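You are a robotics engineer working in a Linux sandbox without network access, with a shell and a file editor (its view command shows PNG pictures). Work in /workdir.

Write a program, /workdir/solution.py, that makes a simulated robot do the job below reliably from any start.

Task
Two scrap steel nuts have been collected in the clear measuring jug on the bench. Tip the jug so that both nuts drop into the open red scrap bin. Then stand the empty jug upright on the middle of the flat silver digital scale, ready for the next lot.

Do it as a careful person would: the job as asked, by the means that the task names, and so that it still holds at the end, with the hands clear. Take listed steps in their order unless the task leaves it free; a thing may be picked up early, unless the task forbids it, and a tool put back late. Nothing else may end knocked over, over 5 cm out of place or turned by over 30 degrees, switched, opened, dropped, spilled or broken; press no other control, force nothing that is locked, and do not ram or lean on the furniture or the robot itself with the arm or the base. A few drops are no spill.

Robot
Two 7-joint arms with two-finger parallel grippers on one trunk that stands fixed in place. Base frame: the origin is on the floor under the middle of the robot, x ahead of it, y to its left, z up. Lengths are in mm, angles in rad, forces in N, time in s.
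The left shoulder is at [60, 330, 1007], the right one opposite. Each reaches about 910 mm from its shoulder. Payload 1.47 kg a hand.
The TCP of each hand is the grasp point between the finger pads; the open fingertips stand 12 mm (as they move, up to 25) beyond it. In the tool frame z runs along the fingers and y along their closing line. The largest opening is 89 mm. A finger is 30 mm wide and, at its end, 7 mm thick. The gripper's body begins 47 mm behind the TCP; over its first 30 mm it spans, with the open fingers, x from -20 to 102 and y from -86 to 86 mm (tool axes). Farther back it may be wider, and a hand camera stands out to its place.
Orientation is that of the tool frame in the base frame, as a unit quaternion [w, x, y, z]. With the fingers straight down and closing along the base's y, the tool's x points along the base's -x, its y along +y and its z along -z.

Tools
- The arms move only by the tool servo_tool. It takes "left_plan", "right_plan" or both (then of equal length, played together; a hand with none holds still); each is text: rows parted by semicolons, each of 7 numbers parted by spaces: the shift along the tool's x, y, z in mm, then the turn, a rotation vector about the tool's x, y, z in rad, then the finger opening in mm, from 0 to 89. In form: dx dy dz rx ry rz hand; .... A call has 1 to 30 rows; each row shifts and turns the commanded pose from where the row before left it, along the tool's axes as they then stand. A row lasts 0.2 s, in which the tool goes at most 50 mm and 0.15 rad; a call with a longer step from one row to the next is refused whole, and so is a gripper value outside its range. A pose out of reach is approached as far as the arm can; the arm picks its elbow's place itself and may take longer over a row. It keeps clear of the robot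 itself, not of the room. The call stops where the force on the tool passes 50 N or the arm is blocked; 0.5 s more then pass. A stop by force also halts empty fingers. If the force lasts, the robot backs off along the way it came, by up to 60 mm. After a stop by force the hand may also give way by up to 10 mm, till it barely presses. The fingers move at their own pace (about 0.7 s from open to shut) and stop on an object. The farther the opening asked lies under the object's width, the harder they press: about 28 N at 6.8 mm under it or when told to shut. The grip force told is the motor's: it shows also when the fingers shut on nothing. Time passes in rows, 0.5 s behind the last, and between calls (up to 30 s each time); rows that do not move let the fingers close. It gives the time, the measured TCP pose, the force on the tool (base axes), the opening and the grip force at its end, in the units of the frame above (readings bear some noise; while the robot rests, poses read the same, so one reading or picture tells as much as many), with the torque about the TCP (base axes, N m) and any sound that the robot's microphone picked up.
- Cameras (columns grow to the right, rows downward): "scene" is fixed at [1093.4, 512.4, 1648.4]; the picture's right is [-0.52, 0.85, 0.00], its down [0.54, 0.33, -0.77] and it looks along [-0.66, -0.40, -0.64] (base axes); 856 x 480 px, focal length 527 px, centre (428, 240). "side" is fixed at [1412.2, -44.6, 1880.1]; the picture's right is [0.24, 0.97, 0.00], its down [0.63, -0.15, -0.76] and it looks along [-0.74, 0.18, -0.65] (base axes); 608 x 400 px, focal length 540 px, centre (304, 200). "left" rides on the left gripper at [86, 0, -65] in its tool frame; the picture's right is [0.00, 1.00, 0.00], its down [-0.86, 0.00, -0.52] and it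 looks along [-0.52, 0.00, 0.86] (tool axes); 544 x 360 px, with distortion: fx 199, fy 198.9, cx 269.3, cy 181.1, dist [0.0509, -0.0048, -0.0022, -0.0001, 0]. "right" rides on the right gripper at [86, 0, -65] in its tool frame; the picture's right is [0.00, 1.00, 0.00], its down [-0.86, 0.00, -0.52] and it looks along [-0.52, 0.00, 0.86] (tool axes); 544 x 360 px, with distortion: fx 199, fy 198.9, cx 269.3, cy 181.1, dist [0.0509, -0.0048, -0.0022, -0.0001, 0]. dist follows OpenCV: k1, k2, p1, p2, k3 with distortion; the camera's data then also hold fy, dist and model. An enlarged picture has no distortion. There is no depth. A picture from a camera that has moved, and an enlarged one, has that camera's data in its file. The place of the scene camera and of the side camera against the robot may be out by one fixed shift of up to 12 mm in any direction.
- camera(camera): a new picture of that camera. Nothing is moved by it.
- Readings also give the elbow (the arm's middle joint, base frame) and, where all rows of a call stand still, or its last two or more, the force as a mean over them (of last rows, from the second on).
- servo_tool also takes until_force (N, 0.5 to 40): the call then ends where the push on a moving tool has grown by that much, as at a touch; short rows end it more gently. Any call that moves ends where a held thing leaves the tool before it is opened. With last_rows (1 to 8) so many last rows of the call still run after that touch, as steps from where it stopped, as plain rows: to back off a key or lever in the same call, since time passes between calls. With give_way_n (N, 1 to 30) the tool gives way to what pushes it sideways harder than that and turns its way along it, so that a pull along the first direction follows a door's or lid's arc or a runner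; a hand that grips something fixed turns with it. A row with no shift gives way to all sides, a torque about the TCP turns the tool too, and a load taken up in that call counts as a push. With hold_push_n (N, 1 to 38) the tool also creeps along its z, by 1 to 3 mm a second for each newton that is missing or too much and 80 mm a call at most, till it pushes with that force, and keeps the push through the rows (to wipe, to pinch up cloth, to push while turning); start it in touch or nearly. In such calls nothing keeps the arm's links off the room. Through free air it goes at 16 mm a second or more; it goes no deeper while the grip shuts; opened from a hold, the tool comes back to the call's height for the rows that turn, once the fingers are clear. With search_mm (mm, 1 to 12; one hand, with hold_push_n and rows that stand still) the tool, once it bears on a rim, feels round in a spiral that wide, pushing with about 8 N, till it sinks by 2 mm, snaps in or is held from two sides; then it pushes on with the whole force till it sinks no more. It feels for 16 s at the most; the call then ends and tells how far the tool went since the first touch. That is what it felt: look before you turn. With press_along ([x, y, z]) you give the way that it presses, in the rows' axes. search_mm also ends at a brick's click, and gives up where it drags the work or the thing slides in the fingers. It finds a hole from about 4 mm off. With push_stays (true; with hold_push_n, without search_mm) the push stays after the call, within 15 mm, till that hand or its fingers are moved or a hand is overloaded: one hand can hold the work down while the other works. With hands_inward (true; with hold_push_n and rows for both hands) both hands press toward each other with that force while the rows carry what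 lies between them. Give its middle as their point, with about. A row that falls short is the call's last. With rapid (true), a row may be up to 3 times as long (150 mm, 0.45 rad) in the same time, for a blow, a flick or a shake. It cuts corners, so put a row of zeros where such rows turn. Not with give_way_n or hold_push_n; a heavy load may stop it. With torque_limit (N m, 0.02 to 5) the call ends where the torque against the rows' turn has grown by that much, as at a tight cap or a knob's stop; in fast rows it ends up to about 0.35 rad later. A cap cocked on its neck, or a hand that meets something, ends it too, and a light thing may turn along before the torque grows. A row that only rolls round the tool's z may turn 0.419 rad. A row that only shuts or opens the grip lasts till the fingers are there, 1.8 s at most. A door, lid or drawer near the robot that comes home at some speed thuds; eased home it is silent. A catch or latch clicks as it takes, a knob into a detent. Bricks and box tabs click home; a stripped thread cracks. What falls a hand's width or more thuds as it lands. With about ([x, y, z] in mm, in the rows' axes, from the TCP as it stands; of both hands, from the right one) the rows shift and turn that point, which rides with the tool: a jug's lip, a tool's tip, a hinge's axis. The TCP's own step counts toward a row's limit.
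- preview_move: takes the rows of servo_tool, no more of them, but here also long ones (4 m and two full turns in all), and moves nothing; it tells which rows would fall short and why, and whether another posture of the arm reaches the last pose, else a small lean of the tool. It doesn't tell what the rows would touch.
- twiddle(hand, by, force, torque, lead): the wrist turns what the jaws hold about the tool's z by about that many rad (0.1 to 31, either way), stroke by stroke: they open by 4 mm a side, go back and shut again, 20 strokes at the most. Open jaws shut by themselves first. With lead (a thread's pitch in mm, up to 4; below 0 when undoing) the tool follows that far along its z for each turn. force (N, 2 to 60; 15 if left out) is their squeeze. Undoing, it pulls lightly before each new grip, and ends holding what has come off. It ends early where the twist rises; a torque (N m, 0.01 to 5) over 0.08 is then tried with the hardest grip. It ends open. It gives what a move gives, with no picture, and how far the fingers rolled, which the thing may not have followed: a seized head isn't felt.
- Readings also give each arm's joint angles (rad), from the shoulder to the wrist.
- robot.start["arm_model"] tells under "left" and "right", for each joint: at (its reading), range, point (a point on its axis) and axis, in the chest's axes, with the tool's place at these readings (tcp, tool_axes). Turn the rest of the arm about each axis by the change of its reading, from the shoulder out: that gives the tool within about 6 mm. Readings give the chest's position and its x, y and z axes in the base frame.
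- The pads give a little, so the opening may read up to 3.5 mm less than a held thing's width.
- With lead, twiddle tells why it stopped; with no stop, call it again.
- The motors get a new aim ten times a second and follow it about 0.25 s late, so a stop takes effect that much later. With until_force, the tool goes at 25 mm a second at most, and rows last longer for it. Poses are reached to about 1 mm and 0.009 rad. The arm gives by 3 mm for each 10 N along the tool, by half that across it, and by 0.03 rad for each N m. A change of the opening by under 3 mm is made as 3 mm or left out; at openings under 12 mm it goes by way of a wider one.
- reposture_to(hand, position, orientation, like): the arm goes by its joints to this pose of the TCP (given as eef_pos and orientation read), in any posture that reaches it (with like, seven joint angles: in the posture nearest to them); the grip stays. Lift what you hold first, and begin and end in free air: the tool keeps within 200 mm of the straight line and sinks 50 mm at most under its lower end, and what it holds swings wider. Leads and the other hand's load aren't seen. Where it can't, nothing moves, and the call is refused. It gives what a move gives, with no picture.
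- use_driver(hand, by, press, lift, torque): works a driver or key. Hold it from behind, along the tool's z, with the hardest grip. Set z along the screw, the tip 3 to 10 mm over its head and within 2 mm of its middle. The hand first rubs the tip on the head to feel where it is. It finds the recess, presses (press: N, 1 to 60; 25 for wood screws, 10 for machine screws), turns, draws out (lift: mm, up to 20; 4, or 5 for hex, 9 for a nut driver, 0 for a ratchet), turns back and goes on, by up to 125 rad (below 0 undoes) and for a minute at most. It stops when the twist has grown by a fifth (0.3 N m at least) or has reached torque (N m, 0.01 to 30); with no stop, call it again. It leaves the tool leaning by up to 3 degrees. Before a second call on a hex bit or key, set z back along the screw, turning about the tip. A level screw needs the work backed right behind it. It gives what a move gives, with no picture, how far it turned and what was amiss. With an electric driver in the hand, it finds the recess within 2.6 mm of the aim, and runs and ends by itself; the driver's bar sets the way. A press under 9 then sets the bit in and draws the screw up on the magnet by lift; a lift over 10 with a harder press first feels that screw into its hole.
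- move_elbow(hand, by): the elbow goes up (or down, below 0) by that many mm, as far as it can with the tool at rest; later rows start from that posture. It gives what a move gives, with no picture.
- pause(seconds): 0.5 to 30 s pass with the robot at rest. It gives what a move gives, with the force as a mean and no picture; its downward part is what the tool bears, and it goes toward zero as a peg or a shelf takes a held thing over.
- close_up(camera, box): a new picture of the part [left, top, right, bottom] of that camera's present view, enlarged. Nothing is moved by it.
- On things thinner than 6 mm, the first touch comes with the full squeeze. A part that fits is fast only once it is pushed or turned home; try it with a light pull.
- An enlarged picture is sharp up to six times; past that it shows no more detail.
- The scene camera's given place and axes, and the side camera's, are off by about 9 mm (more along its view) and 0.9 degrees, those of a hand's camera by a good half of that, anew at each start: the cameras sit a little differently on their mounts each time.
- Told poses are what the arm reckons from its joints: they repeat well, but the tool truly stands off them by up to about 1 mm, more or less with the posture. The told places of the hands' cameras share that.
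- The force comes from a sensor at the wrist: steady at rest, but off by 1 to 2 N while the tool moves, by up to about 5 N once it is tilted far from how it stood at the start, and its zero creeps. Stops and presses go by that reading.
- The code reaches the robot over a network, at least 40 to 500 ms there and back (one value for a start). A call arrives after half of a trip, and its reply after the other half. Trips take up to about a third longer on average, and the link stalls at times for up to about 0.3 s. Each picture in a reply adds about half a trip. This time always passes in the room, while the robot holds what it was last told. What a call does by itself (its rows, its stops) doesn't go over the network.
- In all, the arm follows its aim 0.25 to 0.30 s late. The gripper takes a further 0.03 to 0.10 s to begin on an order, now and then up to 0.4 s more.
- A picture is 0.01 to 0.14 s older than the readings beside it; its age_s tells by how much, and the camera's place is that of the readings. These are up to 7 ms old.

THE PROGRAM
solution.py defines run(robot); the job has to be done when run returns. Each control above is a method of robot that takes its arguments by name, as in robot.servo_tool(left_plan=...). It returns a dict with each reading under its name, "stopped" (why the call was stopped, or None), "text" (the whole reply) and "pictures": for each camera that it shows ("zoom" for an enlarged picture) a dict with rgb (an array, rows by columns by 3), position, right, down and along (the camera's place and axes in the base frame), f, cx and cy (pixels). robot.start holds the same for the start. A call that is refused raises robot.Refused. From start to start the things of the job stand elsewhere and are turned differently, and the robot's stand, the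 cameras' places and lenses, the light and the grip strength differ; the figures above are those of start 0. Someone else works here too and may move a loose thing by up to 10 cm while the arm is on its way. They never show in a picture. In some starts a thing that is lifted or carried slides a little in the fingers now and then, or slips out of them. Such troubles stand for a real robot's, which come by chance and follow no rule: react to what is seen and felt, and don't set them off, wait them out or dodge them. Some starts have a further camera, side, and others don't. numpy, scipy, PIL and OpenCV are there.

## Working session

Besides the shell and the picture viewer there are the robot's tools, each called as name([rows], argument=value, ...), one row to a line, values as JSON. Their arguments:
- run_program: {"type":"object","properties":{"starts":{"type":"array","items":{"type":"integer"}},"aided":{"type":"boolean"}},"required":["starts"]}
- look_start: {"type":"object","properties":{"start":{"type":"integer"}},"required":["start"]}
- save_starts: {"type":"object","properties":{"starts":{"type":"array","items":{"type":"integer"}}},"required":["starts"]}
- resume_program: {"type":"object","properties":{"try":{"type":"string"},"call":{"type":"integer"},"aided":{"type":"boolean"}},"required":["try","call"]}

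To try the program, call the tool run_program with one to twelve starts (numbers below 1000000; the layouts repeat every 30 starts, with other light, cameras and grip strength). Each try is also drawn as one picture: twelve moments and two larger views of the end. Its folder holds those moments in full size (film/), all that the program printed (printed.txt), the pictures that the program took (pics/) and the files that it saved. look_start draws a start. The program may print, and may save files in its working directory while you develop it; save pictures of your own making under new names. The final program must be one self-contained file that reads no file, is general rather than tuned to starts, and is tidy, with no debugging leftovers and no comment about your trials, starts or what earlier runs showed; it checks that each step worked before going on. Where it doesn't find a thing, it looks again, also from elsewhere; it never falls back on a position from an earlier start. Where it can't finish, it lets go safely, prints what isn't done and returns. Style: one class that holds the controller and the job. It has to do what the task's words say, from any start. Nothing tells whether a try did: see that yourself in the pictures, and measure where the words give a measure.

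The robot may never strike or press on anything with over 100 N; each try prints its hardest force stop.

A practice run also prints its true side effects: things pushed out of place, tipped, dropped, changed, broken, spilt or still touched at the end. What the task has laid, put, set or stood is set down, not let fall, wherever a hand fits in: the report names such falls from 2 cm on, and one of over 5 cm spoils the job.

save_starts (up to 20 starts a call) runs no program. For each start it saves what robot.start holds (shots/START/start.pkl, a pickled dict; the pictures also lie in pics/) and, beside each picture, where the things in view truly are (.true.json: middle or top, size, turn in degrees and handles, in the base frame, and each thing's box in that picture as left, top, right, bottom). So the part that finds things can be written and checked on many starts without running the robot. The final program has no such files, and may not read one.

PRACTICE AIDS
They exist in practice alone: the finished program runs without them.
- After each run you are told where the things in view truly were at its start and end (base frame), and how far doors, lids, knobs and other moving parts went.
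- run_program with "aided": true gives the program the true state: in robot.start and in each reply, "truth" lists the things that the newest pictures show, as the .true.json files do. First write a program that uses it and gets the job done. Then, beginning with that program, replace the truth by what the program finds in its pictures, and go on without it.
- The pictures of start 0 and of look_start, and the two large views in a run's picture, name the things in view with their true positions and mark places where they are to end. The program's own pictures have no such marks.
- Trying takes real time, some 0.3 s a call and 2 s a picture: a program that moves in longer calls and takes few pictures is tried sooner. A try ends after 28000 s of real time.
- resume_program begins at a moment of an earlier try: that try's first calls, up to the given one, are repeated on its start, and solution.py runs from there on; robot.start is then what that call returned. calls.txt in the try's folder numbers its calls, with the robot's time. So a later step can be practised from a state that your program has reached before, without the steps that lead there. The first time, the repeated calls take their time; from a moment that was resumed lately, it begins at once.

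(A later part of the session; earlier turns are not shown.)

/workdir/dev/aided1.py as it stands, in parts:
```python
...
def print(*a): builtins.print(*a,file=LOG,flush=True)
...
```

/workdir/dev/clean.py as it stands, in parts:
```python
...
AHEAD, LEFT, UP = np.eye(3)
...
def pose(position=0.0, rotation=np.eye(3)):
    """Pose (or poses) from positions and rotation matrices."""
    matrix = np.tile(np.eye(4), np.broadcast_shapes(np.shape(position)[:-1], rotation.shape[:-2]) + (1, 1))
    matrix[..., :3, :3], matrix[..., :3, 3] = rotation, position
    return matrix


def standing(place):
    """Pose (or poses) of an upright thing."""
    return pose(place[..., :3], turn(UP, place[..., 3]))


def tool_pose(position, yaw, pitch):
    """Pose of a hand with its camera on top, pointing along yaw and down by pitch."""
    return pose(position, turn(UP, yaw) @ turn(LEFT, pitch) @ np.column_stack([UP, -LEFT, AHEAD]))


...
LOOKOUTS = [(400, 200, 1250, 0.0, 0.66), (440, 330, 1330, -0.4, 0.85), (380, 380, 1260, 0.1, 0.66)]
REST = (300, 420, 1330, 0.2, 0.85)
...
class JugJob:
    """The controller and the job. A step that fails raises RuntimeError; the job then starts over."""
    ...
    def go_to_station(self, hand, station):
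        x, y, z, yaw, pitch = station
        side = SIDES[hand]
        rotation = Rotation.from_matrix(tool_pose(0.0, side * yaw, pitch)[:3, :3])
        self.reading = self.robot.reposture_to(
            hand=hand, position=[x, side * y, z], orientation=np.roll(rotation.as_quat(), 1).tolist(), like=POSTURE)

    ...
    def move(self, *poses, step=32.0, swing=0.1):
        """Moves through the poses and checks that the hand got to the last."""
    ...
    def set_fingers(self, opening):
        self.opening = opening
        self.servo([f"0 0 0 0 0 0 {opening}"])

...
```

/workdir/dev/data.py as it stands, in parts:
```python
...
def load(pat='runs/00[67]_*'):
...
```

run_program(starts=[116,117,118,119,120,121,122,123,124,125,127,128])

```text
start 116: the program ran to its end; ended at 71 s after 39 calls; force stops 0; side effects: none; picture: runs/016_start116/film.png
truly, at the start (base frame, mm): measuring jug middle [635.0, 199.0, 922.0], turned 180.0 degrees; scrap bin middle [721.0, -26.0, 912.0], turned 96.0 degrees; M16 nut middle [630.0, 199.0, 860.0], turned -90.0 degrees; M16 nut middle [670.0, 199.0, 860.0], turned -90.0 degrees; kitchen scale pan top [658.0, -211.0, 868.0], turned -90.0 degrees
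truly, at the end (base frame, mm): measuring jug middle [645.0, -210.0, 940.0], turned 179.0 degrees; scrap bin middle [721.0, -26.0, 912.0], turned 96.0 degrees; M16 nut middle [638.0, -83.0, 860.0], turned 11.0 degrees; M16 nut middle [734.0, 3.0, 860.0], turned 120.0 degrees; kitchen scale pan top [658.0, -211.0, 868.0], turned -90.0 degrees; kitchen scale tare button middle [554.0, -266.0, 869.0], slid to -0.0 (shut 0.0, open 2.0); kitchen scale middle [640.0, -211.0, 859.0], turned -90.0 degrees; small bronze bush middle [820.0, -241.0, 871.0], turned -90.0 degrees
truly, parts that move: kitchen scale tare button slides from 0 (shut) to 2 (open) mm: -0 at the start, -0 to -0 on the way, -0 at the end; left bench drawer slides from 0 (shut) to 400 (open) mm: 0 at the start, 0 to 0 on the way, 0 at the end; right bench drawer slides from 0 (shut) to 400 (open) mm: 0 at the start, 0 to 0 on the way, 0 at the end
The jug stands on the scale.

start 117: the program ran to its end; ended at 185 s after 157 calls; force stops 0; side effects: jug tipped; nut on the floor; nut on the floor; jug was dropped, not set down; picture: runs/016_start117/film.png
truly, at the start (base frame, mm): measuring jug middle [635.0, 394.0, 922.0], turned 180.0 degrees; scrap bin middle [721.0, 209.0, 912.0], turned 91.0 degrees; M16 nut middle [630.0, 394.0, 860.0], turned -90.0 degrees; M16 nut middle [670.0, 394.0, 860.0], turned -90.0 degrees; kitchen scale pan top [658.0, -16.0, 868.0], turned -90.0 degrees
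truly, at the end (base frame, mm): measuring jug middle [254.0, 749.0, 48.0], turned 83.0 degrees; scrap bin middle [721.0, 209.0, 912.0], turned 91.0 degrees; M16 nut middle [-293.0, 513.0, 6.0], turned -70.0 degrees; M16 nut middle [-1193.0, -316.0, 6.0], turned 105.0 degrees; kitchen scale pan top [658.0, -16.0, 868.0], turned -90.0 degrees
truly, parts that move: kitchen scale tare button slides from 0 (shut) to 2 (open) mm: -0 at the start, -0 to -0 on the way, -0 at the end; left bench drawer slides from 0 (shut) to 400 (open) mm: 0 at the start, 0 to 0 on the way, 0 at the end
Trouble: the jug slipped out of the fingers
Trouble: could not find the jug
Trouble: could not find the jug
Trouble: could not find the jug
Trouble: could not find the jug
Not done: the nuts were not tipped into the bin.
Not done: the jug is not on the middle of the scale.

start 118: the program ran to its end; ended at 173 s after 149 calls; force stops 0; side effects: jug tipped; nut on the floor; nut on the floor; jug was dropped, not set down; picture: runs/016_start118/film.png
truly, at the start (base frame, mm): measuring jug middle [635.0, 453.0, 922.0], turned 180.0 degrees; scrap bin middle [615.0, 260.0, 912.0], turned 88.0 degrees; M16 nut middle [630.0, 453.0, 860.0], turned -90.0 degrees; M16 nut middle [670.0, 453.0, 860.0], turned -90.0 degrees; kitchen scale pan top [658.0, 43.0, 868.0], turned -90.0 degrees; kitchen scale tare button middle [554.0, -12.0, 869.0], slid to -0.0 (shut 0.0, open 2.0)
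truly, at the end (base frame, mm): measuring jug middle [257.0, 633.0, 48.0], turned 83.0 degrees; scrap bin middle [615.0, 260.0, 912.0], turned 88.0 degrees; M16 nut middle [469.0, 530.0, 6.0], turned -19.0 degrees; M16 nut middle [397.0, 412.0, 6.0], turned -85.0 degrees; kitchen scale pan top [658.0, 43.0, 868.0], turned -90.0 degrees
truly, parts that move: kitchen scale tare button slides from 0 (shut) to 2 (open) mm: -0 at the start, -0 to -0 on the way, -0 at the end; left bench drawer slides from 0 (shut) to 400 (open) mm: 0 at the start, 0 to 0 on the way, 0 at the end
Trouble: the jug slipped out of the fingers
Trouble: the jug slipped out of the fingers
Trouble: could not find the jug
Trouble: could not find the jug
Trouble: could not find the jug
Not done: the nuts were not tipped into the bin.
Not done: the jug is not on the middle of the scale.

start 119: the program ran to its end; ended at 85 s after 42 calls; force stops 0; side effects: none; picture: runs/016_start119/film.png
truly, at the start (base frame, mm): measuring jug middle [635.0, 334.0, 922.0], turned 180.0 degrees; scrap bin middle [768.0, 133.0, 912.0], turned 108.0 degrees; M16 nut middle [630.0, 334.0, 860.0], turned -90.0 degrees; M16 nut middle [670.0, 334.0, 860.0], turned -90.0 degrees; kitchen scale pan top [658.0, -76.0, 868.0], turned -90.0 degrees; kitchen scale tare button middle [554.0, -131.0, 869.0], slid to -0.0 (shut 0.0, open 2.0)
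truly, at the end (base frame, mm): measuring jug middle [647.0, -66.0, 940.0], turned 145.0 degrees; scrap bin middle [766.0, 132.0, 912.0], turned 107.0 degrees; M16 nut middle [696.0, 82.0, 860.0], turned -47.0 degrees; M16 nut middle [669.0, 145.0, 866.0], turned 143.0 degrees; kitchen scale pan top [658.0, -76.0, 868.0], turned -90.0 degrees; kitchen scale tare button middle [554.0, -131.0, 869.0], slid to -0.0 (shut 0.0, open 2.0); kitchen scale middle [640.0, -76.0, 859.0], turned -90.0 degrees; small bronze bush middle [820.0, -106.0, 871.0], turned -90.0 degrees
truly, parts that move: kitchen scale tare button slides from 0 (shut) to 2 (open) mm: -0 at the start, -0 to -0 on the way, -0 at the end; left bench drawer slides from 0 (shut) to 400 (open) mm: 0 at the start, 0 to 0 on the way, 0 at the end
The jug stands on the scale.

start 120: the program ran to its end; ended at 81 s after 42 calls; force stops 0; side effects: none; picture: runs/016_start120/film.png
truly, at the start (base frame, mm): measuring jug middle [635.0, 411.0, 922.0], turned 180.0 degrees; scrap bin middle [735.0, 187.0, 912.0], turned -90.0 degrees; M16 nut middle [630.0, 411.0, 860.0], turned -90.0 degrees; M16 nut middle [670.0, 411.0, 860.0], turned -90.0 degrees; kitchen scale pan top [658.0, 1.0, 868.0], turned -90.0 degrees; kitchen scale tare button middle [554.0, -54.0, 869.0], slid to -0.0 (shut 0.0, open 2.0)
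truly, at the end (base frame, mm): measuring jug middle [646.0, 4.0, 940.0], turned 173.0 degrees; scrap bin middle [735.0, 186.0, 912.0], turned -90.0 degrees; M16 nut middle [826.0, 221.0, 866.0], turned 146.0 degrees; M16 nut middle [645.0, 229.0, 860.0], turned 29.0 degrees; kitchen scale pan top [658.0, 1.0, 868.0], turned -90.0 degrees; kitchen scale tare button middle [554.0, -54.0, 869.0], slid to -0.0 (shut 0.0, open 2.0); kitchen scale middle [640.0, 1.0, 859.0], turned -90.0 degrees; small bronze bush middle [820.0, -29.0, 871.0], turned -90.0 degrees; large bronze bush middle [820.0, -104.0, 871.0], turned -50.0 degrees
truly, parts that move: kitchen scale tare button slides from 0 (shut) to 2 (open) mm: -0 at the start, -0 to -0 on the way, -0 at the end; left bench drawer slides from 0 (shut) to 400 (open) mm: 0 at the start, 0 to 0 on the way, 0 at the end
The jug stands on the scale.

start 121: the program ran to its end; ended at 76 s after 42 calls; force stops 0; side effects: none; picture: runs/016_start121/film.png
truly, at the start (base frame, mm): measuring jug middle [685.0, 353.0, 922.0], turned 180.0 degrees; scrap bin middle [683.0, 157.0, 912.0], turned 93.0 degrees; M16 nut middle [680.0, 353.0, 860.0], turned -90.0 degrees; M16 nut middle [720.0, 353.0, 860.0], turned -90.0 degrees; kitchen scale pan top [708.0, -57.0, 868.0], turned -90.0 degrees
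truly, at the end (base frame, mm): measuring jug middle [696.0, -54.0, 940.0], turned 174.0 degrees; scrap bin middle [681.0, 155.0, 912.0], turned 94.0 degrees; M16 nut middle [631.0, 169.0, 860.0], turned 171.0 degrees; M16 nut middle [648.0, 101.0, 860.0], turned 169.0 degrees; kitchen scale pan top [708.0, -57.0, 868.0], turned -90.0 degrees; kitchen scale tare button middle [604.0, -112.0, 869.0], slid to -0.0 (shut 0.0, open 2.0); kitchen scale middle [690.0, -57.0, 859.0], turned -90.0 degrees; small bronze bush middle [870.0, -87.0, 871.0], turned -90.0 degrees; large bronze bush middle [870.0, -162.0, 871.0], turned -50.0 degrees
truly, parts that move: kitchen scale tare button slides from 0 (shut) to 2 (open) mm: -0 at the start, -0 to -0 on the way, -0 at the end; left bench drawer slides from 0 (shut) to 400 (open) mm: 0 at the start, 0 to 0 on the way, 0 at the end
The jug stands on the scale.

start 122: the program ran to its end; ended at 73 s after 39 calls; force stops 0; side effects: none; picture: runs/016_start122/film.png
truly, at the start (base frame, mm): measuring jug middle [635.0, 205.0, 922.0], turned 180.0 degrees; scrap bin middle [724.0, 43.0, 912.0], turned -89.0 degrees; M16 nut middle [630.0, 205.0, 860.0], turned -90.0 degrees; M16 nut middle [670.0, 205.0, 860.0], turned -90.0 degrees; kitchen scale pan top [658.0, -205.0, 868.0], turned -90.0 degrees; kitchen scale tare button middle [554.0, -260.0, 869.0], slid to -0.0 (shut 0.0, open 2.0)
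truly, at the end (base frame, mm): measuring jug middle [644.0, -199.0, 940.0], turned 152.0 degrees; scrap bin middle [723.0, 41.0, 912.0], turned -89.0 degrees; M16 nut middle [682.0, 46.0, 866.0], turned -81.0 degrees; M16 nut middle [630.0, 53.0, 860.0], turned 160.0 degrees; kitchen scale pan top [658.0, -205.0, 868.0], turned -90.0 degrees; kitchen scale tare button middle [554.0, -260.0, 869.0], slid to -0.0 (shut 0.0, open 2.0); kitchen scale middle [640.0, -205.0, 859.0], turned -90.0 degrees; small bronze bush middle [820.0, -235.0, 871.0], turned -90.0 degrees
truly, parts that move: kitchen scale tare button slides from 0 (shut) to 2 (open) mm: -0 at the start, -0 to -0 on the way, -0 at the end; left bench drawer slides from 0 (shut) to 400 (open) mm: 0 at the start, 0 to 0 on the way, 0 at the end; right bench drawer slides from 0 (shut) to 400 (open) mm: 0 at the start, 0 to 0 on the way, 0 at the end
The jug stands on the scale.

start 123: the program ran to its end; ended at 170 s after 157 calls; force stops 0; side effects: jug tipped; jug was dropped, not set down; picture: runs/016_start123/film.png
truly, at the start (base frame, mm): measuring jug middle [635.0, 421.0, 922.0], turned 180.0 degrees; scrap bin middle [680.0, 265.0, 912.0], turned -89.0 degrees; M16 nut middle [630.0, 421.0, 860.0], turned -90.0 degrees; M16 nut middle [670.0, 421.0, 860.0], turned -90.0 degrees; kitchen scale pan top [658.0, 11.0, 868.0], turned -90.0 degrees; kitchen scale tare button middle [554.0, -44.0, 869.0], slid to -0.0 (shut 0.0, open 2.0); kitchen scale middle [640.0, 11.0, 859.0], turned -90.0 degrees
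truly, at the end (base frame, mm): measuring jug middle [439.0, 580.0, 48.0], turned -86.0 degrees; scrap bin middle [680.0, 265.0, 912.0], turned -89.0 degrees; M16 nut middle [396.0, 587.0, 16.0], turned -141.0 degrees; M16 nut middle [479.0, 606.0, 12.0], turned -55.0 degrees; kitchen scale pan top [658.0, 11.0, 868.0], turned -90.0 degrees
truly, parts that move: kitchen scale tare button slides from 0 (shut) to 2 (open) mm: -0 at the start, -0 to -0 on the way, -0 at the end; left bench drawer slides from 0 (shut) to 400 (open) mm: 0 at the start, 0 to 0 on the way, 0 at the end
Trouble: the jug has slid in the fingers
Trouble: the jug slipped out of the fingers
Trouble: could not find the jug
Trouble: could not find the jug
Trouble: could not find the jug
Not done: the nuts were not tipped into the bin.
Not done: the jug is not on the middle of the scale.

start 124: the program ran to its end; ended at 117 s after 75 calls; force stops 0; side effects: none; picture: runs/016_start124/film.png
truly, at the start (base frame, mm): measuring jug middle [635.0, 407.0, 922.0], turned 180.0 degrees; scrap bin middle [700.0, 197.0, 912.0], turned -90.0 degrees; M16 nut middle [630.0, 407.0, 860.0], turned -90.0 degrees; M16 nut middle [670.0, 407.0, 860.0], turned -90.0 degrees; kitchen scale pan top [658.0, -3.0, 868.0], turned -90.0 degrees; kitchen scale tare button middle [554.0, -58.0, 869.0], slid to -0.0 (shut 0.0, open 2.0)
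truly, at the end (base frame, mm): measuring jug middle [642.0, -2.0, 940.0], turned 173.0 degrees; scrap bin middle [700.0, 197.0, 912.0], turned -90.0 degrees; M16 nut middle [622.0, 173.0, 860.0], turned 71.0 degrees; M16 nut middle [711.0, 160.0, 866.0], turned 59.0 degrees; kitchen scale pan top [658.0, -3.0, 868.0], turned -90.0 degrees; kitchen scale tare button middle [554.0, -58.0, 869.0], slid to -0.0 (shut 0.0, open 2.0); kitchen scale middle [640.0, -3.0, 859.0], turned -90.0 degrees; small bronze bush middle [820.0, -33.0, 871.0], turned -90.0 degrees; large bronze bush middle [820.0, -108.0, 871.0], turned -50.0 degrees
truly, parts that move: kitchen scale tare button slides from 0 (shut) to 2 (open) mm: -0 at the start, -0 to -0 on the way, -0 at the end; left bench drawer slides from 0 (shut) to 400 (open) mm: 0 at the start, 0 to 0 on the way, 0 at the end
Trouble: the jug stands 33 mm off the middle of the scale
The jug stands on the scale.

start 125: the program ran to its end; ended at 80 s after 39 calls; force stops 0; side effects: none; picture: runs/016_start125/film.png
truly, at the start (base frame, mm): measuring jug middle [635.0, 173.0, 922.0], turned 180.0 degrees; scrap bin middle [722.0, -13.0, 912.0], turned 74.0 degrees; M16 nut middle [630.0, 173.0, 860.0], turned -90.0 degrees; M16 nut middle [670.0, 173.0, 860.0], turned -90.0 degrees; kitchen scale pan top [658.0, -237.0, 868.0], turned -90.0 degrees; kitchen scale tare button middle [554.0, -292.0, 869.0], slid to -0.0 (shut 0.0, open 2.0)
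truly, at the end (base frame, mm): measuring jug middle [646.0, -230.0, 940.0], turned 148.0 degrees; scrap bin middle [721.0, -13.0, 912.0], turned 74.0 degrees; M16 nut middle [719.0, 30.0, 860.0], turned 74.0 degrees; M16 nut middle [622.0, -33.0, 860.0], turned 123.0 degrees; kitchen scale pan top [658.0, -237.0, 868.0], turned -90.0 degrees; kitchen scale tare button middle [554.0, -292.0, 869.0], slid to -0.0 (shut 0.0, open 2.0); kitchen scale middle [640.0, -237.0, 859.0], turned -90.0 degrees; small bronze bush middle [820.0, -267.0, 871.0], turned -90.0 degrees; large bronze bush middle [820.0, -342.0, 871.0], turned -50.0 degrees
truly, parts that move: kitchen scale tare button slides from 0 (shut) to 2 (open) mm: -0 at the start, -0 to -0 on the way, -0 at the end; left bench drawer slides from 0 (shut) to 400 (open) mm: 0 at the start, 0 to 0 on the way, 0 at the end; right bench drawer slides from 0 (shut) to 400 (open) mm: 0 at the start, 0 to 0 on the way, 0 at the end
The jug stands on the scale.

start 127: the program ran to its end; ended at 79 s after 42 calls; force stops 0; side effects: none; picture: runs/016_start127/film.png
truly, at the start (base frame, mm): measuring jug middle [635.0, 456.0, 922.0], turned 180.0 degrees; scrap bin middle [663.0, 246.0, 912.0], turned -95.0 degrees; M16 nut middle [630.0, 456.0, 860.0], turned -90.0 degrees; M16 nut middle [670.0, 456.0, 860.0], turned -90.0 degrees; kitchen scale pan top [658.0, 46.0, 868.0], turned -90.0 degrees; kitchen scale tare button middle [554.0, -9.0, 869.0], slid to -0.0 (shut 0.0, open 2.0)
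truly, at the end (base frame, mm): measuring jug middle [644.0, 50.0, 940.0], turned 171.0 degrees; scrap bin middle [663.0, 244.0, 912.0], turned -94.0 degrees; M16 nut middle [653.0, 193.0, 866.0], turned -135.0 degrees; M16 nut middle [608.0, 283.0, 866.0], turned 133.0 degrees; kitchen scale pan top [658.0, 46.0, 868.0], turned -90.0 degrees; kitchen scale tare button middle [554.0, -9.0, 869.0], slid to -0.0 (shut 0.0, open 2.0); kitchen scale middle [640.0, 46.0, 859.0], turned -90.0 degrees; small bronze bush middle [820.0, 16.0, 871.0], turned -90.0 degrees
truly, parts that move: kitchen scale tare button slides from 0 (shut) to 2 (open) mm: -0 at the start, -0 to -0 on the way, -0 at the end; left bench drawer slides from 0 (shut) to 400 (open) mm: 0 at the start, 0 to 0 on the way, 0 at the end
The jug stands on the scale.

start 128: the program ran to its end; ended at 176 s after 156 calls; force stops 0; side effects: jug tipped; nut on the floor; jug was dropped, not set down; picture: runs/016_start128/film.png
truly, at the start (base frame, mm): measuring jug middle [635.0, 378.0, 922.0], turned 180.0 degrees; scrap bin middle [695.0, 181.0, 912.0], turned -70.0 degrees; M16 nut middle [630.0, 378.0, 860.0], turned -90.0 degrees; M16 nut middle [670.0, 378.0, 860.0], turned -90.0 degrees; kitchen scale pan top [658.0, -32.0, 868.0], turned -90.0 degrees; kitchen scale tare button middle [554.0, -87.0, 869.0], slid to -0.0 (shut 0.0, open 2.0)
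truly, at the end (base frame, mm): measuring jug middle [-1.0, 287.0, 71.0], turned -98.0 degrees; scrap bin middle [695.0, 181.0, 912.0], turned -70.0 degrees; M16 nut middle [158.0, 300.0, 12.0], turned 13.0 degrees; M16 nut middle [-26.0, 295.0, 13.0], turned 48.0 degrees; kitchen scale pan top [658.0, -32.0, 868.0], turned -90.0 degrees
truly, parts that move: kitchen scale tare button slides from 0 (shut) to 2 (open) mm: -0 at the start, -0 to -0 on the way, -0 at the end; left bench drawer slides from 0 (shut) to 400 (open) mm: 0 at the start, 0 to 0 on the way, 0 at the end
Trouble: the jug has slid in the fingers
Trouble while letting go: the jug slipped out of the fingers
Trouble: could not find the jug
Trouble: could not find the jug
Trouble: could not find the jug
Trouble: could not find the jug
Not done: the nuts were not tipped into the bin.
Not done: the jug is not on the middle of the scale.
```

```bash
cd /workdir && for s in 117 118 123 128 124; do echo == $s; grep -v 'survey\|follow\|approach\|overlook\|PIC\|back_away\|let_go/rise' runs/016_start$s/log.txt | sed 's/ q \[[^]]*\]//; s/; the commanded pose is now the measured one//; s#/move_jug/move/servo##; s#/move/servo##' | cut -c1-170 | head -$([ $s = 124 ] && echo 22 || echo 14); done
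```

```text
== 117
19 take_jug/set_fingers/servo t 28.2 None [559.6, 387.3, 945.3] F [-0.1, -0.6, 0.3] w 21.6 28.1 
21 take_jug t 32.3 stopped in row 12 (left hand): the held thing left the tool [558.0, 388.1, 1110.6] F [0.2, 0.0, 0.3] w 0.0 22.6 
END {'bin': [725.75, 215.88, 850.0, 0.02], 'scale': [663.0, -12.0, 868.0, 0.0]} shift [1.6, 0.0, -0.6]
== 118
19 take_jug/set_fingers/servo t 27.3 None [551.1, 452.7, 944.6] F [0.9, 1.2, 1.1] w 21.7 28.1 
21 take_jug t 30.8 stopped in row 10 (left hand): the held thing left the tool [550.4, 452.5, 1076.1] F [0.9, 0.7, 0.7] w 0.0 22.8 
44 take_jug/set_fingers/servo t 58.1 None [466.4, 450.4, 944.9] F [0.9, 0.9, 0.9] w 21.7 27.8 
46 take_jug t 61.7 stopped in row 11 (left hand): the held thing left the tool [466.4, 449.3, 1085.7] F [0.8, 0.9, 0.4] w 0.0 21.4 thud, thud
END {'bin': [611.38, 261.62, 850.0, -0.02], 'scale': [656.5, 45.0, 868.0, 0.01]} shift [-6.6, -0.0, 2.4]
== 123
19 take_jug/set_fingers/servo t 25.9 None [560.3, 418.7, 945.3] F [0.1, -0.1, -0.5] w 21.6 28.2 
21 take_jug t 29.9 None [560.7, 418.5, 1109.7] F [-0.1, 0.1, -2.7] w 22.0 28.7 
     = fit_held_jug change [-2.4, -0.0, -2.1] [-1.9, 11.7, -18.0] sc 0.32
23 let_go/put_jug_back/rise t 31.3 None [560.0, 418.8, 1190.1] F [0.0, -0.1, -2.3] w 22.0 27.7 
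24 let_go/put_jug_back t 32.2 None [560.9, 418.3, 1188.9] F [0.2, 0.2, -2.6] w 22.0 27.7 
25 let_go/put_jug_back t 34.0 None [559.0, 419.2, 1070.7] F [0.5, 0.2, -2.7] w 22.0 27.9 
26 let_go/put_jug_back/lower/servo t 38.5 None [560.1, 419.1, 985.2] F [0.1, 0.0, -2.9] w 22.0 27.5 
27 let_go/put_jug_back t 41.1 None [559.0, 418.1, 986.1] F [-1.0, -0.2, 2.3] w 22.0 28.1 
28 let_go/put_jug_back/lower/servo t 42.2 stopped in row 3 (left hand): the force on the tool changed by as much as was asked; the commanded pose now lies on the row's li
52 take_jug/set_fingers/servo t 69.5 None [555.1, 417.1, 946.1] F [0.1, -0.3, -0.2] w 21.6 27.8 
54 take_jug t 73.5 stopped in row 12 (left hand): the held thing left the tool [554.5, 418.1, 1111.4] F [0.2, 0.3, -0.4] w 0.0 22.6 
END {'bin': [684.12, 257.0, 850.0, 3.16], 'scale': [662.5, 3.5, 868.0, -0.01]} shift [-0.7, 0.0, 0.3]
== 128
19 take_jug/set_fingers/servo t 27.3 None [554.4, 372.5, 945.2] F [-0.1, -0.6, -0.2] w 21.5 27.9 
21 take_jug t 31.4 None [554.5, 372.6, 1109.8] F [0.1, -0.4, -2.9] w 22.0 28.0 
     = fit_held_jug change [1.8, -0.0, -2.4] [-2.8, 18.3, -17.2] sc 0.30
23 let_go/put_jug_back/rise t 33.1 stopped in row 3 (left hand): the held thing left the tool [554.1, 372.2, 1190.8] F [0.0, -0.2, -0.4] w 0.0 22.5 thud
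END {'bin': [688.75, 171.62, 850.0, 3.48], 'scale': [651.5, -38.5, 868.0, -0.0]} shift [2.8, -0.0, -1.0]
== 124
19 take_jug/set_fingers/servo t 26.7 None [560.7, 410.3, 945.5] F [-2.1, 3.0, 1.8] w 21.6 24.8 
21 take_jug t 30.7 None [561.2, 409.0, 1108.6] F [-1.9, 2.5, -0.6] w 21.6 24.5 
     = fit_held_jug change [0.6, -0.0, -0.3] [-0.0, 0.1, -0.2] sc 0.87
23 empty_jug/peek_into_bin t 34.8 None [646.5, 270.6, 1175.3] F [-2.2, 2.3, 0.0] w 21.6 24.7 
     = fit_held_jug change [-0.0, 0.0, 0.3] [0.0, 0.2, 0.5] sc 0.67
25 empty_jug/tip t 40.0 None [677.3, 309.3, 1077.3] F [-2.4, 2.6, 0.0] w 21.6 24.6 
26 empty_jug/tip t 43.9 None [656.5, 273.8, 1089.5] F [-2.3, 3.3, 1.8] w 21.6 25.0 thud
27 empty_jug/tip t 48.0 None [659.3, 334.2, 1124.7] F [-2.5, 2.6, 0.4] w 21.6 25.2 
28 empty_jug/peek_into_bin t 49.2 None [648.4, 267.2, 1175.4] F [-2.3, 2.7, 0.5] w 21.6 24.6 
     = fit_held_jug change [0.6, -0.0, -0.0] [-0.1, 2.6, -2.5] sc 0.66
     = count_nuts 2
30 stand_jug_on_scale t 53.0 None [510.9, 145.9, 1111.1] F [-2.5, 2.5, 0.6] w 21.6 24.8 
     = fit_held_jug change [-0.3, 0.0, 0.3] [0.1, 5.0, 2.9] sc 0.69
32 stand_jug_on_scale t 56.1 None [568.6, 6.1, 1110.2] F [-2.2, 2.7, 0.9] w 21.6 25.2 
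33 stand_jug_on_scale/lower_jug/lower/servo t 62.2 None [566.6, 5.4, 992.4] F [-1.9, 2.8, 0.7] w 21.6 24.9 
     = fit_held_jug change [-0.9, -0.0, 0.3] [0.0, 0.3, 0.2] sc 0.73
35 stand_jug_on_scale/set_down t 63.9 None [566.7, 5.9, 988.3] F [-2.2, 2.5, 1.0] w 21.6 24.8 
36 stand_jug_on_scale/set_down/lower_jug/lower/servo t 66.1 stopped in row 8 (left hand): the force on the tool changed by as much as was asked; the commanded pose now li
59 take_jug/set_fingers/servo t 91.7 None [537.2, 17.3, 963.0] F [-2.3, 2.6, 2.0] w 21.6 24.8 
61 take_jug t 95.3 None [536.8, 16.3, 1110.9] F [-2.3, 2.3, 0.3] w 21.6 24.7 
     = fit_held_jug change [-0.6, -0.0, 0.9] [0.0, 0.5, 0.0] sc 0.74
63 stand_jug_on_scale t 98.1 None [505.5, 148.6, 1107.9] F [-2.1, 2.6, 0.4] w 21.6 25.2 
```

```bash
cd /workdir && python3 - <<'EOF'
import json,glob,numpy as np
rows={}
for f in sorted(glob.glob('shots/*/pics/*scene.true.json'))+sorted(glob.glob('shots/*/*scene.true.json')):
    s=int(f.split('/')[1]); 
    if s%30 in rows: continue
    T=json.load(open(f)); T=T if isinstance(T,list) else T.get('things',T)
    rows[s%30]=T
print(len(rows)); print(json.dumps(rows[0])[:900])
EOF
grep -n "== *follow\|PIC check\|= follow" runs/016_start124/log.txt | sed -n 12,22p | cut -c1-120; grep '^3[5-9] \|^4[0-2] ' runs/016_start124/log.txt | sed 's/; the commanded.*line//' | cut -c1-230
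```

```text
30
[{"name": "measuring jug", "centre": [635.0, 411.0, 922.0], "size": [173.0, 120.0, 145.0], "yaw": 180.0, "tilt": 0, "foot_top_z": [850.0, 995.0], "handles": [[555.0, 411.0, 930.0]], "box": [494, 366, 582, 480]}, {"name": "scrap bin", "centre": [735.0, 187.0, 912.0], "size": [150.0, 235.0, 125.0], "yaw": -91.0, "tilt": 0, "foot_top_z": [850.0, 975.0], "handles": [[621.0, 188.0, 915.0]], "box": [284, 322, 455, 480]}, {"name": "M16 nut", "centre": [630.0, 411.0, 860.0], "size": [28.0, 24.0, 13.0], "yaw": -90.0, "tilt": 0, "foot_top_z": [854.0, 867.0], "box": [523, 439, 541, 457]}, {"name": "M16 nut", "centre": [670.0, 411.0, 860.0], "size": [28.0, 24.0, 13.0], "yaw": -90.0, "tilt": 0, "foot_top_z": [854.0, 867.0], "box": [513, 460, 531, 478]}, {"name": "kitchen scale pan", "top": [658.0, 1.0, 868.0], "size": [146.0, 140.0], "yaw": -90.0}, {"name": "kitchen scale tare button", "centre": [554
38:     = follow bin [702.9, 198.0, 850.0] -179 sc 0.21
45:     = follow bin [707.9, 198.0, 850.0] -179 sc 0.22
50:     = follow scale [663.0, 1.0, 868.0] -1 sc 0.54
55:     = follow scale [661.0, 2.0, 868.0] 0 sc 0.40
62:41 PIC check_jug_on_scale/overlook_jug/look {'camera': 'left'}
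63:     = follow jug [628.8, 5.8, 869.5] -6 sc 0.59
64:42 PIC check_jug_on_scale/overlook_jug/look_closer/look {'camera': 'left', 'box': [152, 97, 385, 251]}
65:     = follow jug [626.0, 6.0, 872.5] -5 sc 0.68
66:     = follow scale [660.0, 2.0, 868.0] 1 sc 0.73
71:     = follow jug [632.0, 6.5, 864.5] -6 sc 0.84
73:     = follow bin [698.1, 202.9, 850.0] -179 sc 0.34
35 stand_jug_on_scale/set_down/move_jug/move/servo t 63.9 None [566.7, 5.9, 988.3] F [-2.2, 2.5, 1.0] w 21.6 24.8 q [-1.15, -1.09, 1.8, 2.36, 0.48, -0.42, 0.79] 
36 stand_jug_on_scale/set_down/lower_jug/lower/servo t 66.1 stopped in row 8 (left hand): the force on the tool changed by as much as was asked, as far along as the tool got [565.8, 6.0, 963.9] F [-1.6, 2.8, 2.6] w 21.6 24.6 q [-1
37 stand_jug_on_scale/set_down/back_away/set_fingers/servo t 67.3 None [565.8, 6.0, 963.9] F [-2.0, 2.7, 2.5] w 59.6 0.1 q [-1.18, -1.14, 1.86, 2.36, 0.51, -0.46, 0.83] 
38 stand_jug_on_scale/set_down/back_away/move/servo t 69.3 None [497.6, 9.8, 977.7] F [-2.1, 2.9, 2.4] w 59.6 0.0 q [-0.89, -1.16, 1.77, 2.54, 0.6, -0.37, 0.81] 
39 stand_jug_on_scale/set_down/back_away/rise/move/servo t 70.7 None [497.6, 9.7, 1081.9] F [-2.4, 2.7, 2.6] w 59.6 0.2 q [-0.74, -1.04, 1.46, 2.5, 0.51, -0.2, 0.64] 
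40 check_jug_on_scale/overlook_jug/move/servo t 72.5 None [516.7, 15.8, 1178.1] F [-1.8, 1.0, 0.8] w 59.6 0.1 q [-0.66, -0.58, 1.1, 1.96, 0.28, 0.73, 0.33] 
41 PIC check_jug_on_scale/overlook_jug/look {'camera': 'left'}
42 PIC check_jug_on_scale/overlook_jug/look_closer/look {'camera': 'left', 'box': [152, 97, 385, 251]}
```

```bash
cd /workdir && cat > dev/lay.py <<'EOF'
import json,glob,numpy as np
rows={}
for f in sorted(glob.glob('/workdir/shots/*/pics/*.true.json'))+sorted(glob.glob('/workdir/shots/*/*.true.json')):
    s=int(f.split('/')[3]); T=json.load(open(f)); T=T if isinstance(T,list) else T.get('things',T)
    for t in T: rows.setdefault(s%30,{}).setdefault(t['name'],t)
def layouts():
    out={}
    for k in sorted(rows):
        r=rows[k]; j=r['measuring jug']; b=r['scrap bin']; s=r['kitchen scale pan']
        jy=np.radians(j['yaw']+180); c=np.array(j['centre'][:2])+15*np.array([np.cos(jy),np.sin(jy)])
        out[k]=dict(jug=np.r_[c,850,(jy+np.pi)%(2*np.pi)-np.pi],bin=np.r_[b['centre'][:2],850,np.radians(b['yaw']-90)],scale=np.r_[s['top'],np.radians(s['yaw']+90)])
    return out
if __name__=='__main__':
    for k,L in layouts().items(): print(k,' | '.join('%d %d %d'%(v[0],v[1],np.degrees(v[3])) for v in L.values()),end=' ;; ' if k%2==0 else '\n')
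EOF
python3 dev/lay.py
cat > dev/t_hook.py <<'EOF'

def run(robot):
    job=JugJob(robot); t={x['name']:x for x in robot.start['truth']}['measuring jug']
    yaw=np.radians(t['yaw']+180); jug=np.r_[np.array(t['centre'][:2])+15*np.array([np.cos(yaw),np.sin(yaw)]),850,yaw]
    J=standing(jug); ims=[]
    def say(w):
        r=job.reading; print(w,r['clock'],r['stopped'],r['left_eef_pos'],r['left_wrist_force'],r['left_torque'],r['left_width'],r['left_grip_force'],np.round(r['left_joint angles'],2).tolist())
    def pic(box=None):
        r=robot.close_up(camera='left',box=box) if box else robot.camera(camera='left')
        ims.append(cv2.resize(list(r['pictures'].values())[0]['rgb'][:,:,::-1],(544,360)))
        for x in r['truth']:
            if x['name']=='measuring jug': print('   truth',x['centre'],x['yaw'],x['tilt'])
    job.go_to_station('left',LOOKOUTS[0]); job.go_to_station('right',REST); job.opening=30
    G=J@tool_pose([-92,0,102],-np.pi/2,0.0)
    job.move(pose(150*UP)@G@pose([0,0,-100])); say('above'); pic()
    job.move(G@pose([0,0,-100])); say('pre'); pic(); pic([130,90,330,330])
    job.move(G,step=15); say('in'); pic()
    job.set_fingers(0); say('shut'); pic()
    job.move(pose(165*UP)@G,step=14); say('up'); pic()
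    job.move(pose([0,-100,220])@G); say('side'); pic()
    job.move(pose([0,0,220])@G); say('back'); pic()
    while len(ims)%3: ims.append(0*ims[0])
    cv2.imwrite('seq.png',np.vstack([np.hstack(ims[i:i+3]) for i in range(0,len(ims),3)]))
EOF
cat dev/clean.py dev/t_hook.py > solution.py
```

```text
0 650 411 0 | 735 187 -181 | 658 1 0 ;; 1 700 353 0 | 683 157 3 | 708 -57 0
2 650 205 0 | 724 43 -179 | 658 -205 0 ;; 3 650 421 0 | 680 265 -179 | 658 11 0
4 650 407 0 | 700 197 -180 | 658 -3 0 ;; 5 650 173 0 | 722 -13 -16 | 658 -237 0
6 497 139 45 | 704 99 -139 | 793 -145 45 ;; 7 650 456 0 | 663 246 -185 | 658 46 0
8 650 378 0 | 695 181 -160 | 658 -32 0 ;; 9 650 288 0 | 636 90 -18 | 658 -122 0
10 650 435 0 | 722 237 -188 | 658 25 0 ;; 11 650 293 0 | 672 115 -13 | 658 -117 0
12 650 193 0 | 674 -4 -193 | 658 -217 0 ;; 13 650 349 0 | 605 149 1 | 658 -61 0
14 700 254 0 | 711 68 14 | 708 -156 0 ;; 15 700 452 0 | 750 242 -180 | 708 42 0
16 700 239 0 | 812 50 -203 | 708 -171 0 ;; 17 742 200 0 | 685 7 -202 | 750 -210 0
18 650 338 0 | 753 155 -179 | 658 -72 0 ;; 19 700 323 0 | 725 86 0 | 708 -87 0
20 650 199 0 | 700 -11 -180 | 658 -211 0 ;; 21 700 422 0 | 722 254 -191 | 708 12 0
22 650 357 0 | 694 188 -7 | 658 -53 0 ;; 23 650 405 0 | 759 205 -190 | 658 -5 0
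24 739 250 0 | 675 76 14 | 747 -160 0 ;; 25 650 292 0 | 627 110 -13 | 658 -118 0
26 650 199 0 | 721 -26 6 | 658 -211 0 ;; 27 650 394 0 | 721 209 1 | 658 -16 0
28 650 453 0 | 615 260 -2 | 658 43 0 ;; 29 650 334 0 | 768 133 18 | 658 -76 0
```

run_program(starts=[117,118], aided=true)

```text
start 117: the program ran to its end; ended at 30 s after 17 calls; force stops 0; side effects: jug is still touched; picture: runs/017_start117/film.png
truly, at the start (base frame, mm): measuring jug middle [635.0, 394.0, 922.0], turned 180.0 degrees; scrap bin middle [721.0, 209.0, 912.0], turned 91.0 degrees; M16 nut middle [630.0, 394.0, 860.0], turned -90.0 degrees; M16 nut middle [670.0, 394.0, 860.0], turned -90.0 degrees; kitchen scale pan top [658.0, -16.0, 868.0], turned -90.0 degrees
truly, at the end (base frame, mm): measuring jug middle [638.0, 387.0, 1141.0], turned -178.0 degrees; scrap bin middle [721.0, 209.0, 912.0], turned 91.0 degrees; M16 nut middle [631.0, 387.0, 1079.0], turned -88.0 degrees; M16 nut middle [672.0, 389.0, 1077.0], turned -88.0 degrees; kitchen scale pan top [658.0, -16.0, 868.0], turned -90.0 degrees
truly, parts that move: left bench drawer slides from 0 (shut) to 400 (open) mm: 0 at the start, 0 to 0 on the way, 0 at the end
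above 16.2 None [556.9, 495.2, 1102.0] [0.2, -0.2, 0.1] [-0.02, -0.04, -0.07] 29.6 0.0 [1.81, -1.71, -1.16, 1.21, -0.22, 1.76, -1.24]
   truth [635.0, 394.0, 922.0] 180.0 0
pre 18.2 None [557.6, 492.6, 951.9] [0.5, 0.2, 0.1] [-0.02, -0.04, -0.12] 29.6 0.0 [1.73, -1.78, -1.46, 1.25, -0.22, 1.75, -1.53]
   truth [635.0, 394.0, 922.0] 180.0 0
   truth [635.0, 394.0, 922.0] 180.0 0
in 20.8 None [558.4, 394.6, 951.7] [0.2, 0.6, -0.1] [-0.05, -0.03, -0.08] 29.6 0.0 [1.64, -1.71, -1.59, 1.64, -0.14, 1.43, -1.58]
   truth [637.0, 387.0, 922.0] -178.0 0
shut 22.6 None [558.5, 394.6, 952.3] [0.8, -0.2, 1.1] [-0.06, -0.37, -0.06] 10.5 27.8 [1.64, -1.71, -1.59, 1.64, -0.14, 1.43, -1.58]
   truth [639.0, 387.0, 923.0] -178.0 0
up 25.9 None [559.7, 393.3, 1116.6] [0.4, -0.1, -2.3] [-0.02, 0.16, -0.11] 10.1 28.2 [1.68, -1.53, -1.37, 1.61, 0.01, 1.42, -1.36]
   truth [640.0, 386.0, 1084.0] -178.0 2
side 27.7 None [558.0, 294.5, 1171.9] [0.3, 0.2, -2.3] [-0.03, 0.16, -0.09] 10.1 27.4 [1.72, -1.46, -1.29, 1.82, 0.07, 1.15, -1.3]
   truth [638.0, 287.0, 1140.0] -178.0 2
back 29.5 None [558.4, 393.3, 1172.1] [0.5, -0.3, -2.1] [0.01, 0.16, -0.13] 10.1 27.9 [1.71, -1.47, -1.3, 1.55, 0.06, 1.43, -1.29]
   truth [638.0, 387.0, 1140.0] -178.0 2

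start 118: the program ran to its end; ended at 28 s after 17 calls; force stops 0; side effects: jug is still touched; picture: runs/017_start118/film.png
truly, at the start (base frame, mm): measuring jug middle [635.0, 453.0, 922.0], turned 180.0 degrees; scrap bin middle [615.0, 260.0, 912.0], turned 88.0 degrees; M16 nut middle [630.0, 453.0, 860.0], turned -90.0 degrees; M16 nut middle [670.0, 453.0, 860.0], turned -90.0 degrees; kitchen scale pan top [658.0, 43.0, 868.0], turned -90.0 degrees; kitchen scale tare button middle [554.0, -12.0, 869.0], slid to -0.0 (shut 0.0, open 2.0)
truly, at the end (base frame, mm): measuring jug middle [639.0, 444.0, 1139.0], turned -179.0 degrees; scrap bin middle [615.0, 260.0, 912.0], turned 88.0 degrees; M16 nut middle [632.0, 443.0, 1078.0], turned -89.0 degrees; M16 nut middle [672.0, 444.0, 1076.0], turned -89.0 degrees; kitchen scale pan top [658.0, 43.0, 868.0], turned -90.0 degrees
truly, parts that move: kitchen scale tare button slides from 0 (shut) to 2 (open) mm: -0 at the start, -0 to -0 on the way, -0 at the end; left bench drawer slides from 0 (shut) to 400 (open) mm: 0 at the start, 0 to 0 on the way, 0 at the end
above 15.3 None [558.4, 553.5, 1101.1] [-0.3, 5.6, -1.2] [-0.14, -0.02, 0.0] 29.4 0.0 [1.96, -1.61, -1.16, 0.76, -0.21, 2.02, -1.28]
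   truth [635.0, 453.0, 922.0] 180.0 0
pre 17.2 None [558.2, 552.5, 952.5] [0.1, 5.7, -0.4] [-0.07, -0.01, -0.03] 29.4 0.1 [1.92, -1.8, -1.26, 0.83, -0.35, 2.02, -1.5]
   truth [635.0, 453.0, 922.0] 180.0 0
   truth [635.0, 453.0, 922.0] 180.0 0
in 19.7 None [557.4, 453.6, 952.0] [-0.2, 6.3, -0.6] [-0.09, 0.0, 0.0] 29.4 0.1 [1.67, -1.75, -1.52, 1.44, -0.19, 1.61, -1.55]
   truth [637.0, 446.0, 922.0] -179.0 0
shut 21.1 None [557.3, 453.8, 952.8] [-0.6, 6.0, 1.7] [-0.11, -0.39, 0.03] 10.5 28.1 [1.67, -1.76, -1.52, 1.44, -0.19, 1.61, -1.56]
   truth [639.0, 447.0, 923.0] -179.0 0
up 24.4 None [560.4, 451.7, 1116.1] [0.0, 5.8, -2.9] [-0.09, 0.2, -0.02] 9.9 28.5 [1.72, -1.56, -1.33, 1.39, -0.03, 1.6, -1.33]
   truth [641.0, 444.0, 1084.0] -179.0 2
side 26.1 None [558.4, 354.6, 1172.5] [0.1, 6.8, -2.7] [-0.05, 0.21, -0.01] 9.9 27.9 [1.71, -1.5, -1.26, 1.66, 0.02, 1.32, -1.25]
   truth [638.0, 346.0, 1140.0] -179.0 2
back 27.9 None [557.8, 452.0, 1170.7] [-0.4, 6.0, -2.7] [-0.05, 0.19, 0.04] 9.9 27.6 [1.76, -1.5, -1.27, 1.32, 0.02, 1.62, -1.26]
   truth [639.0, 444.0, 1139.0] -179.0 2
```

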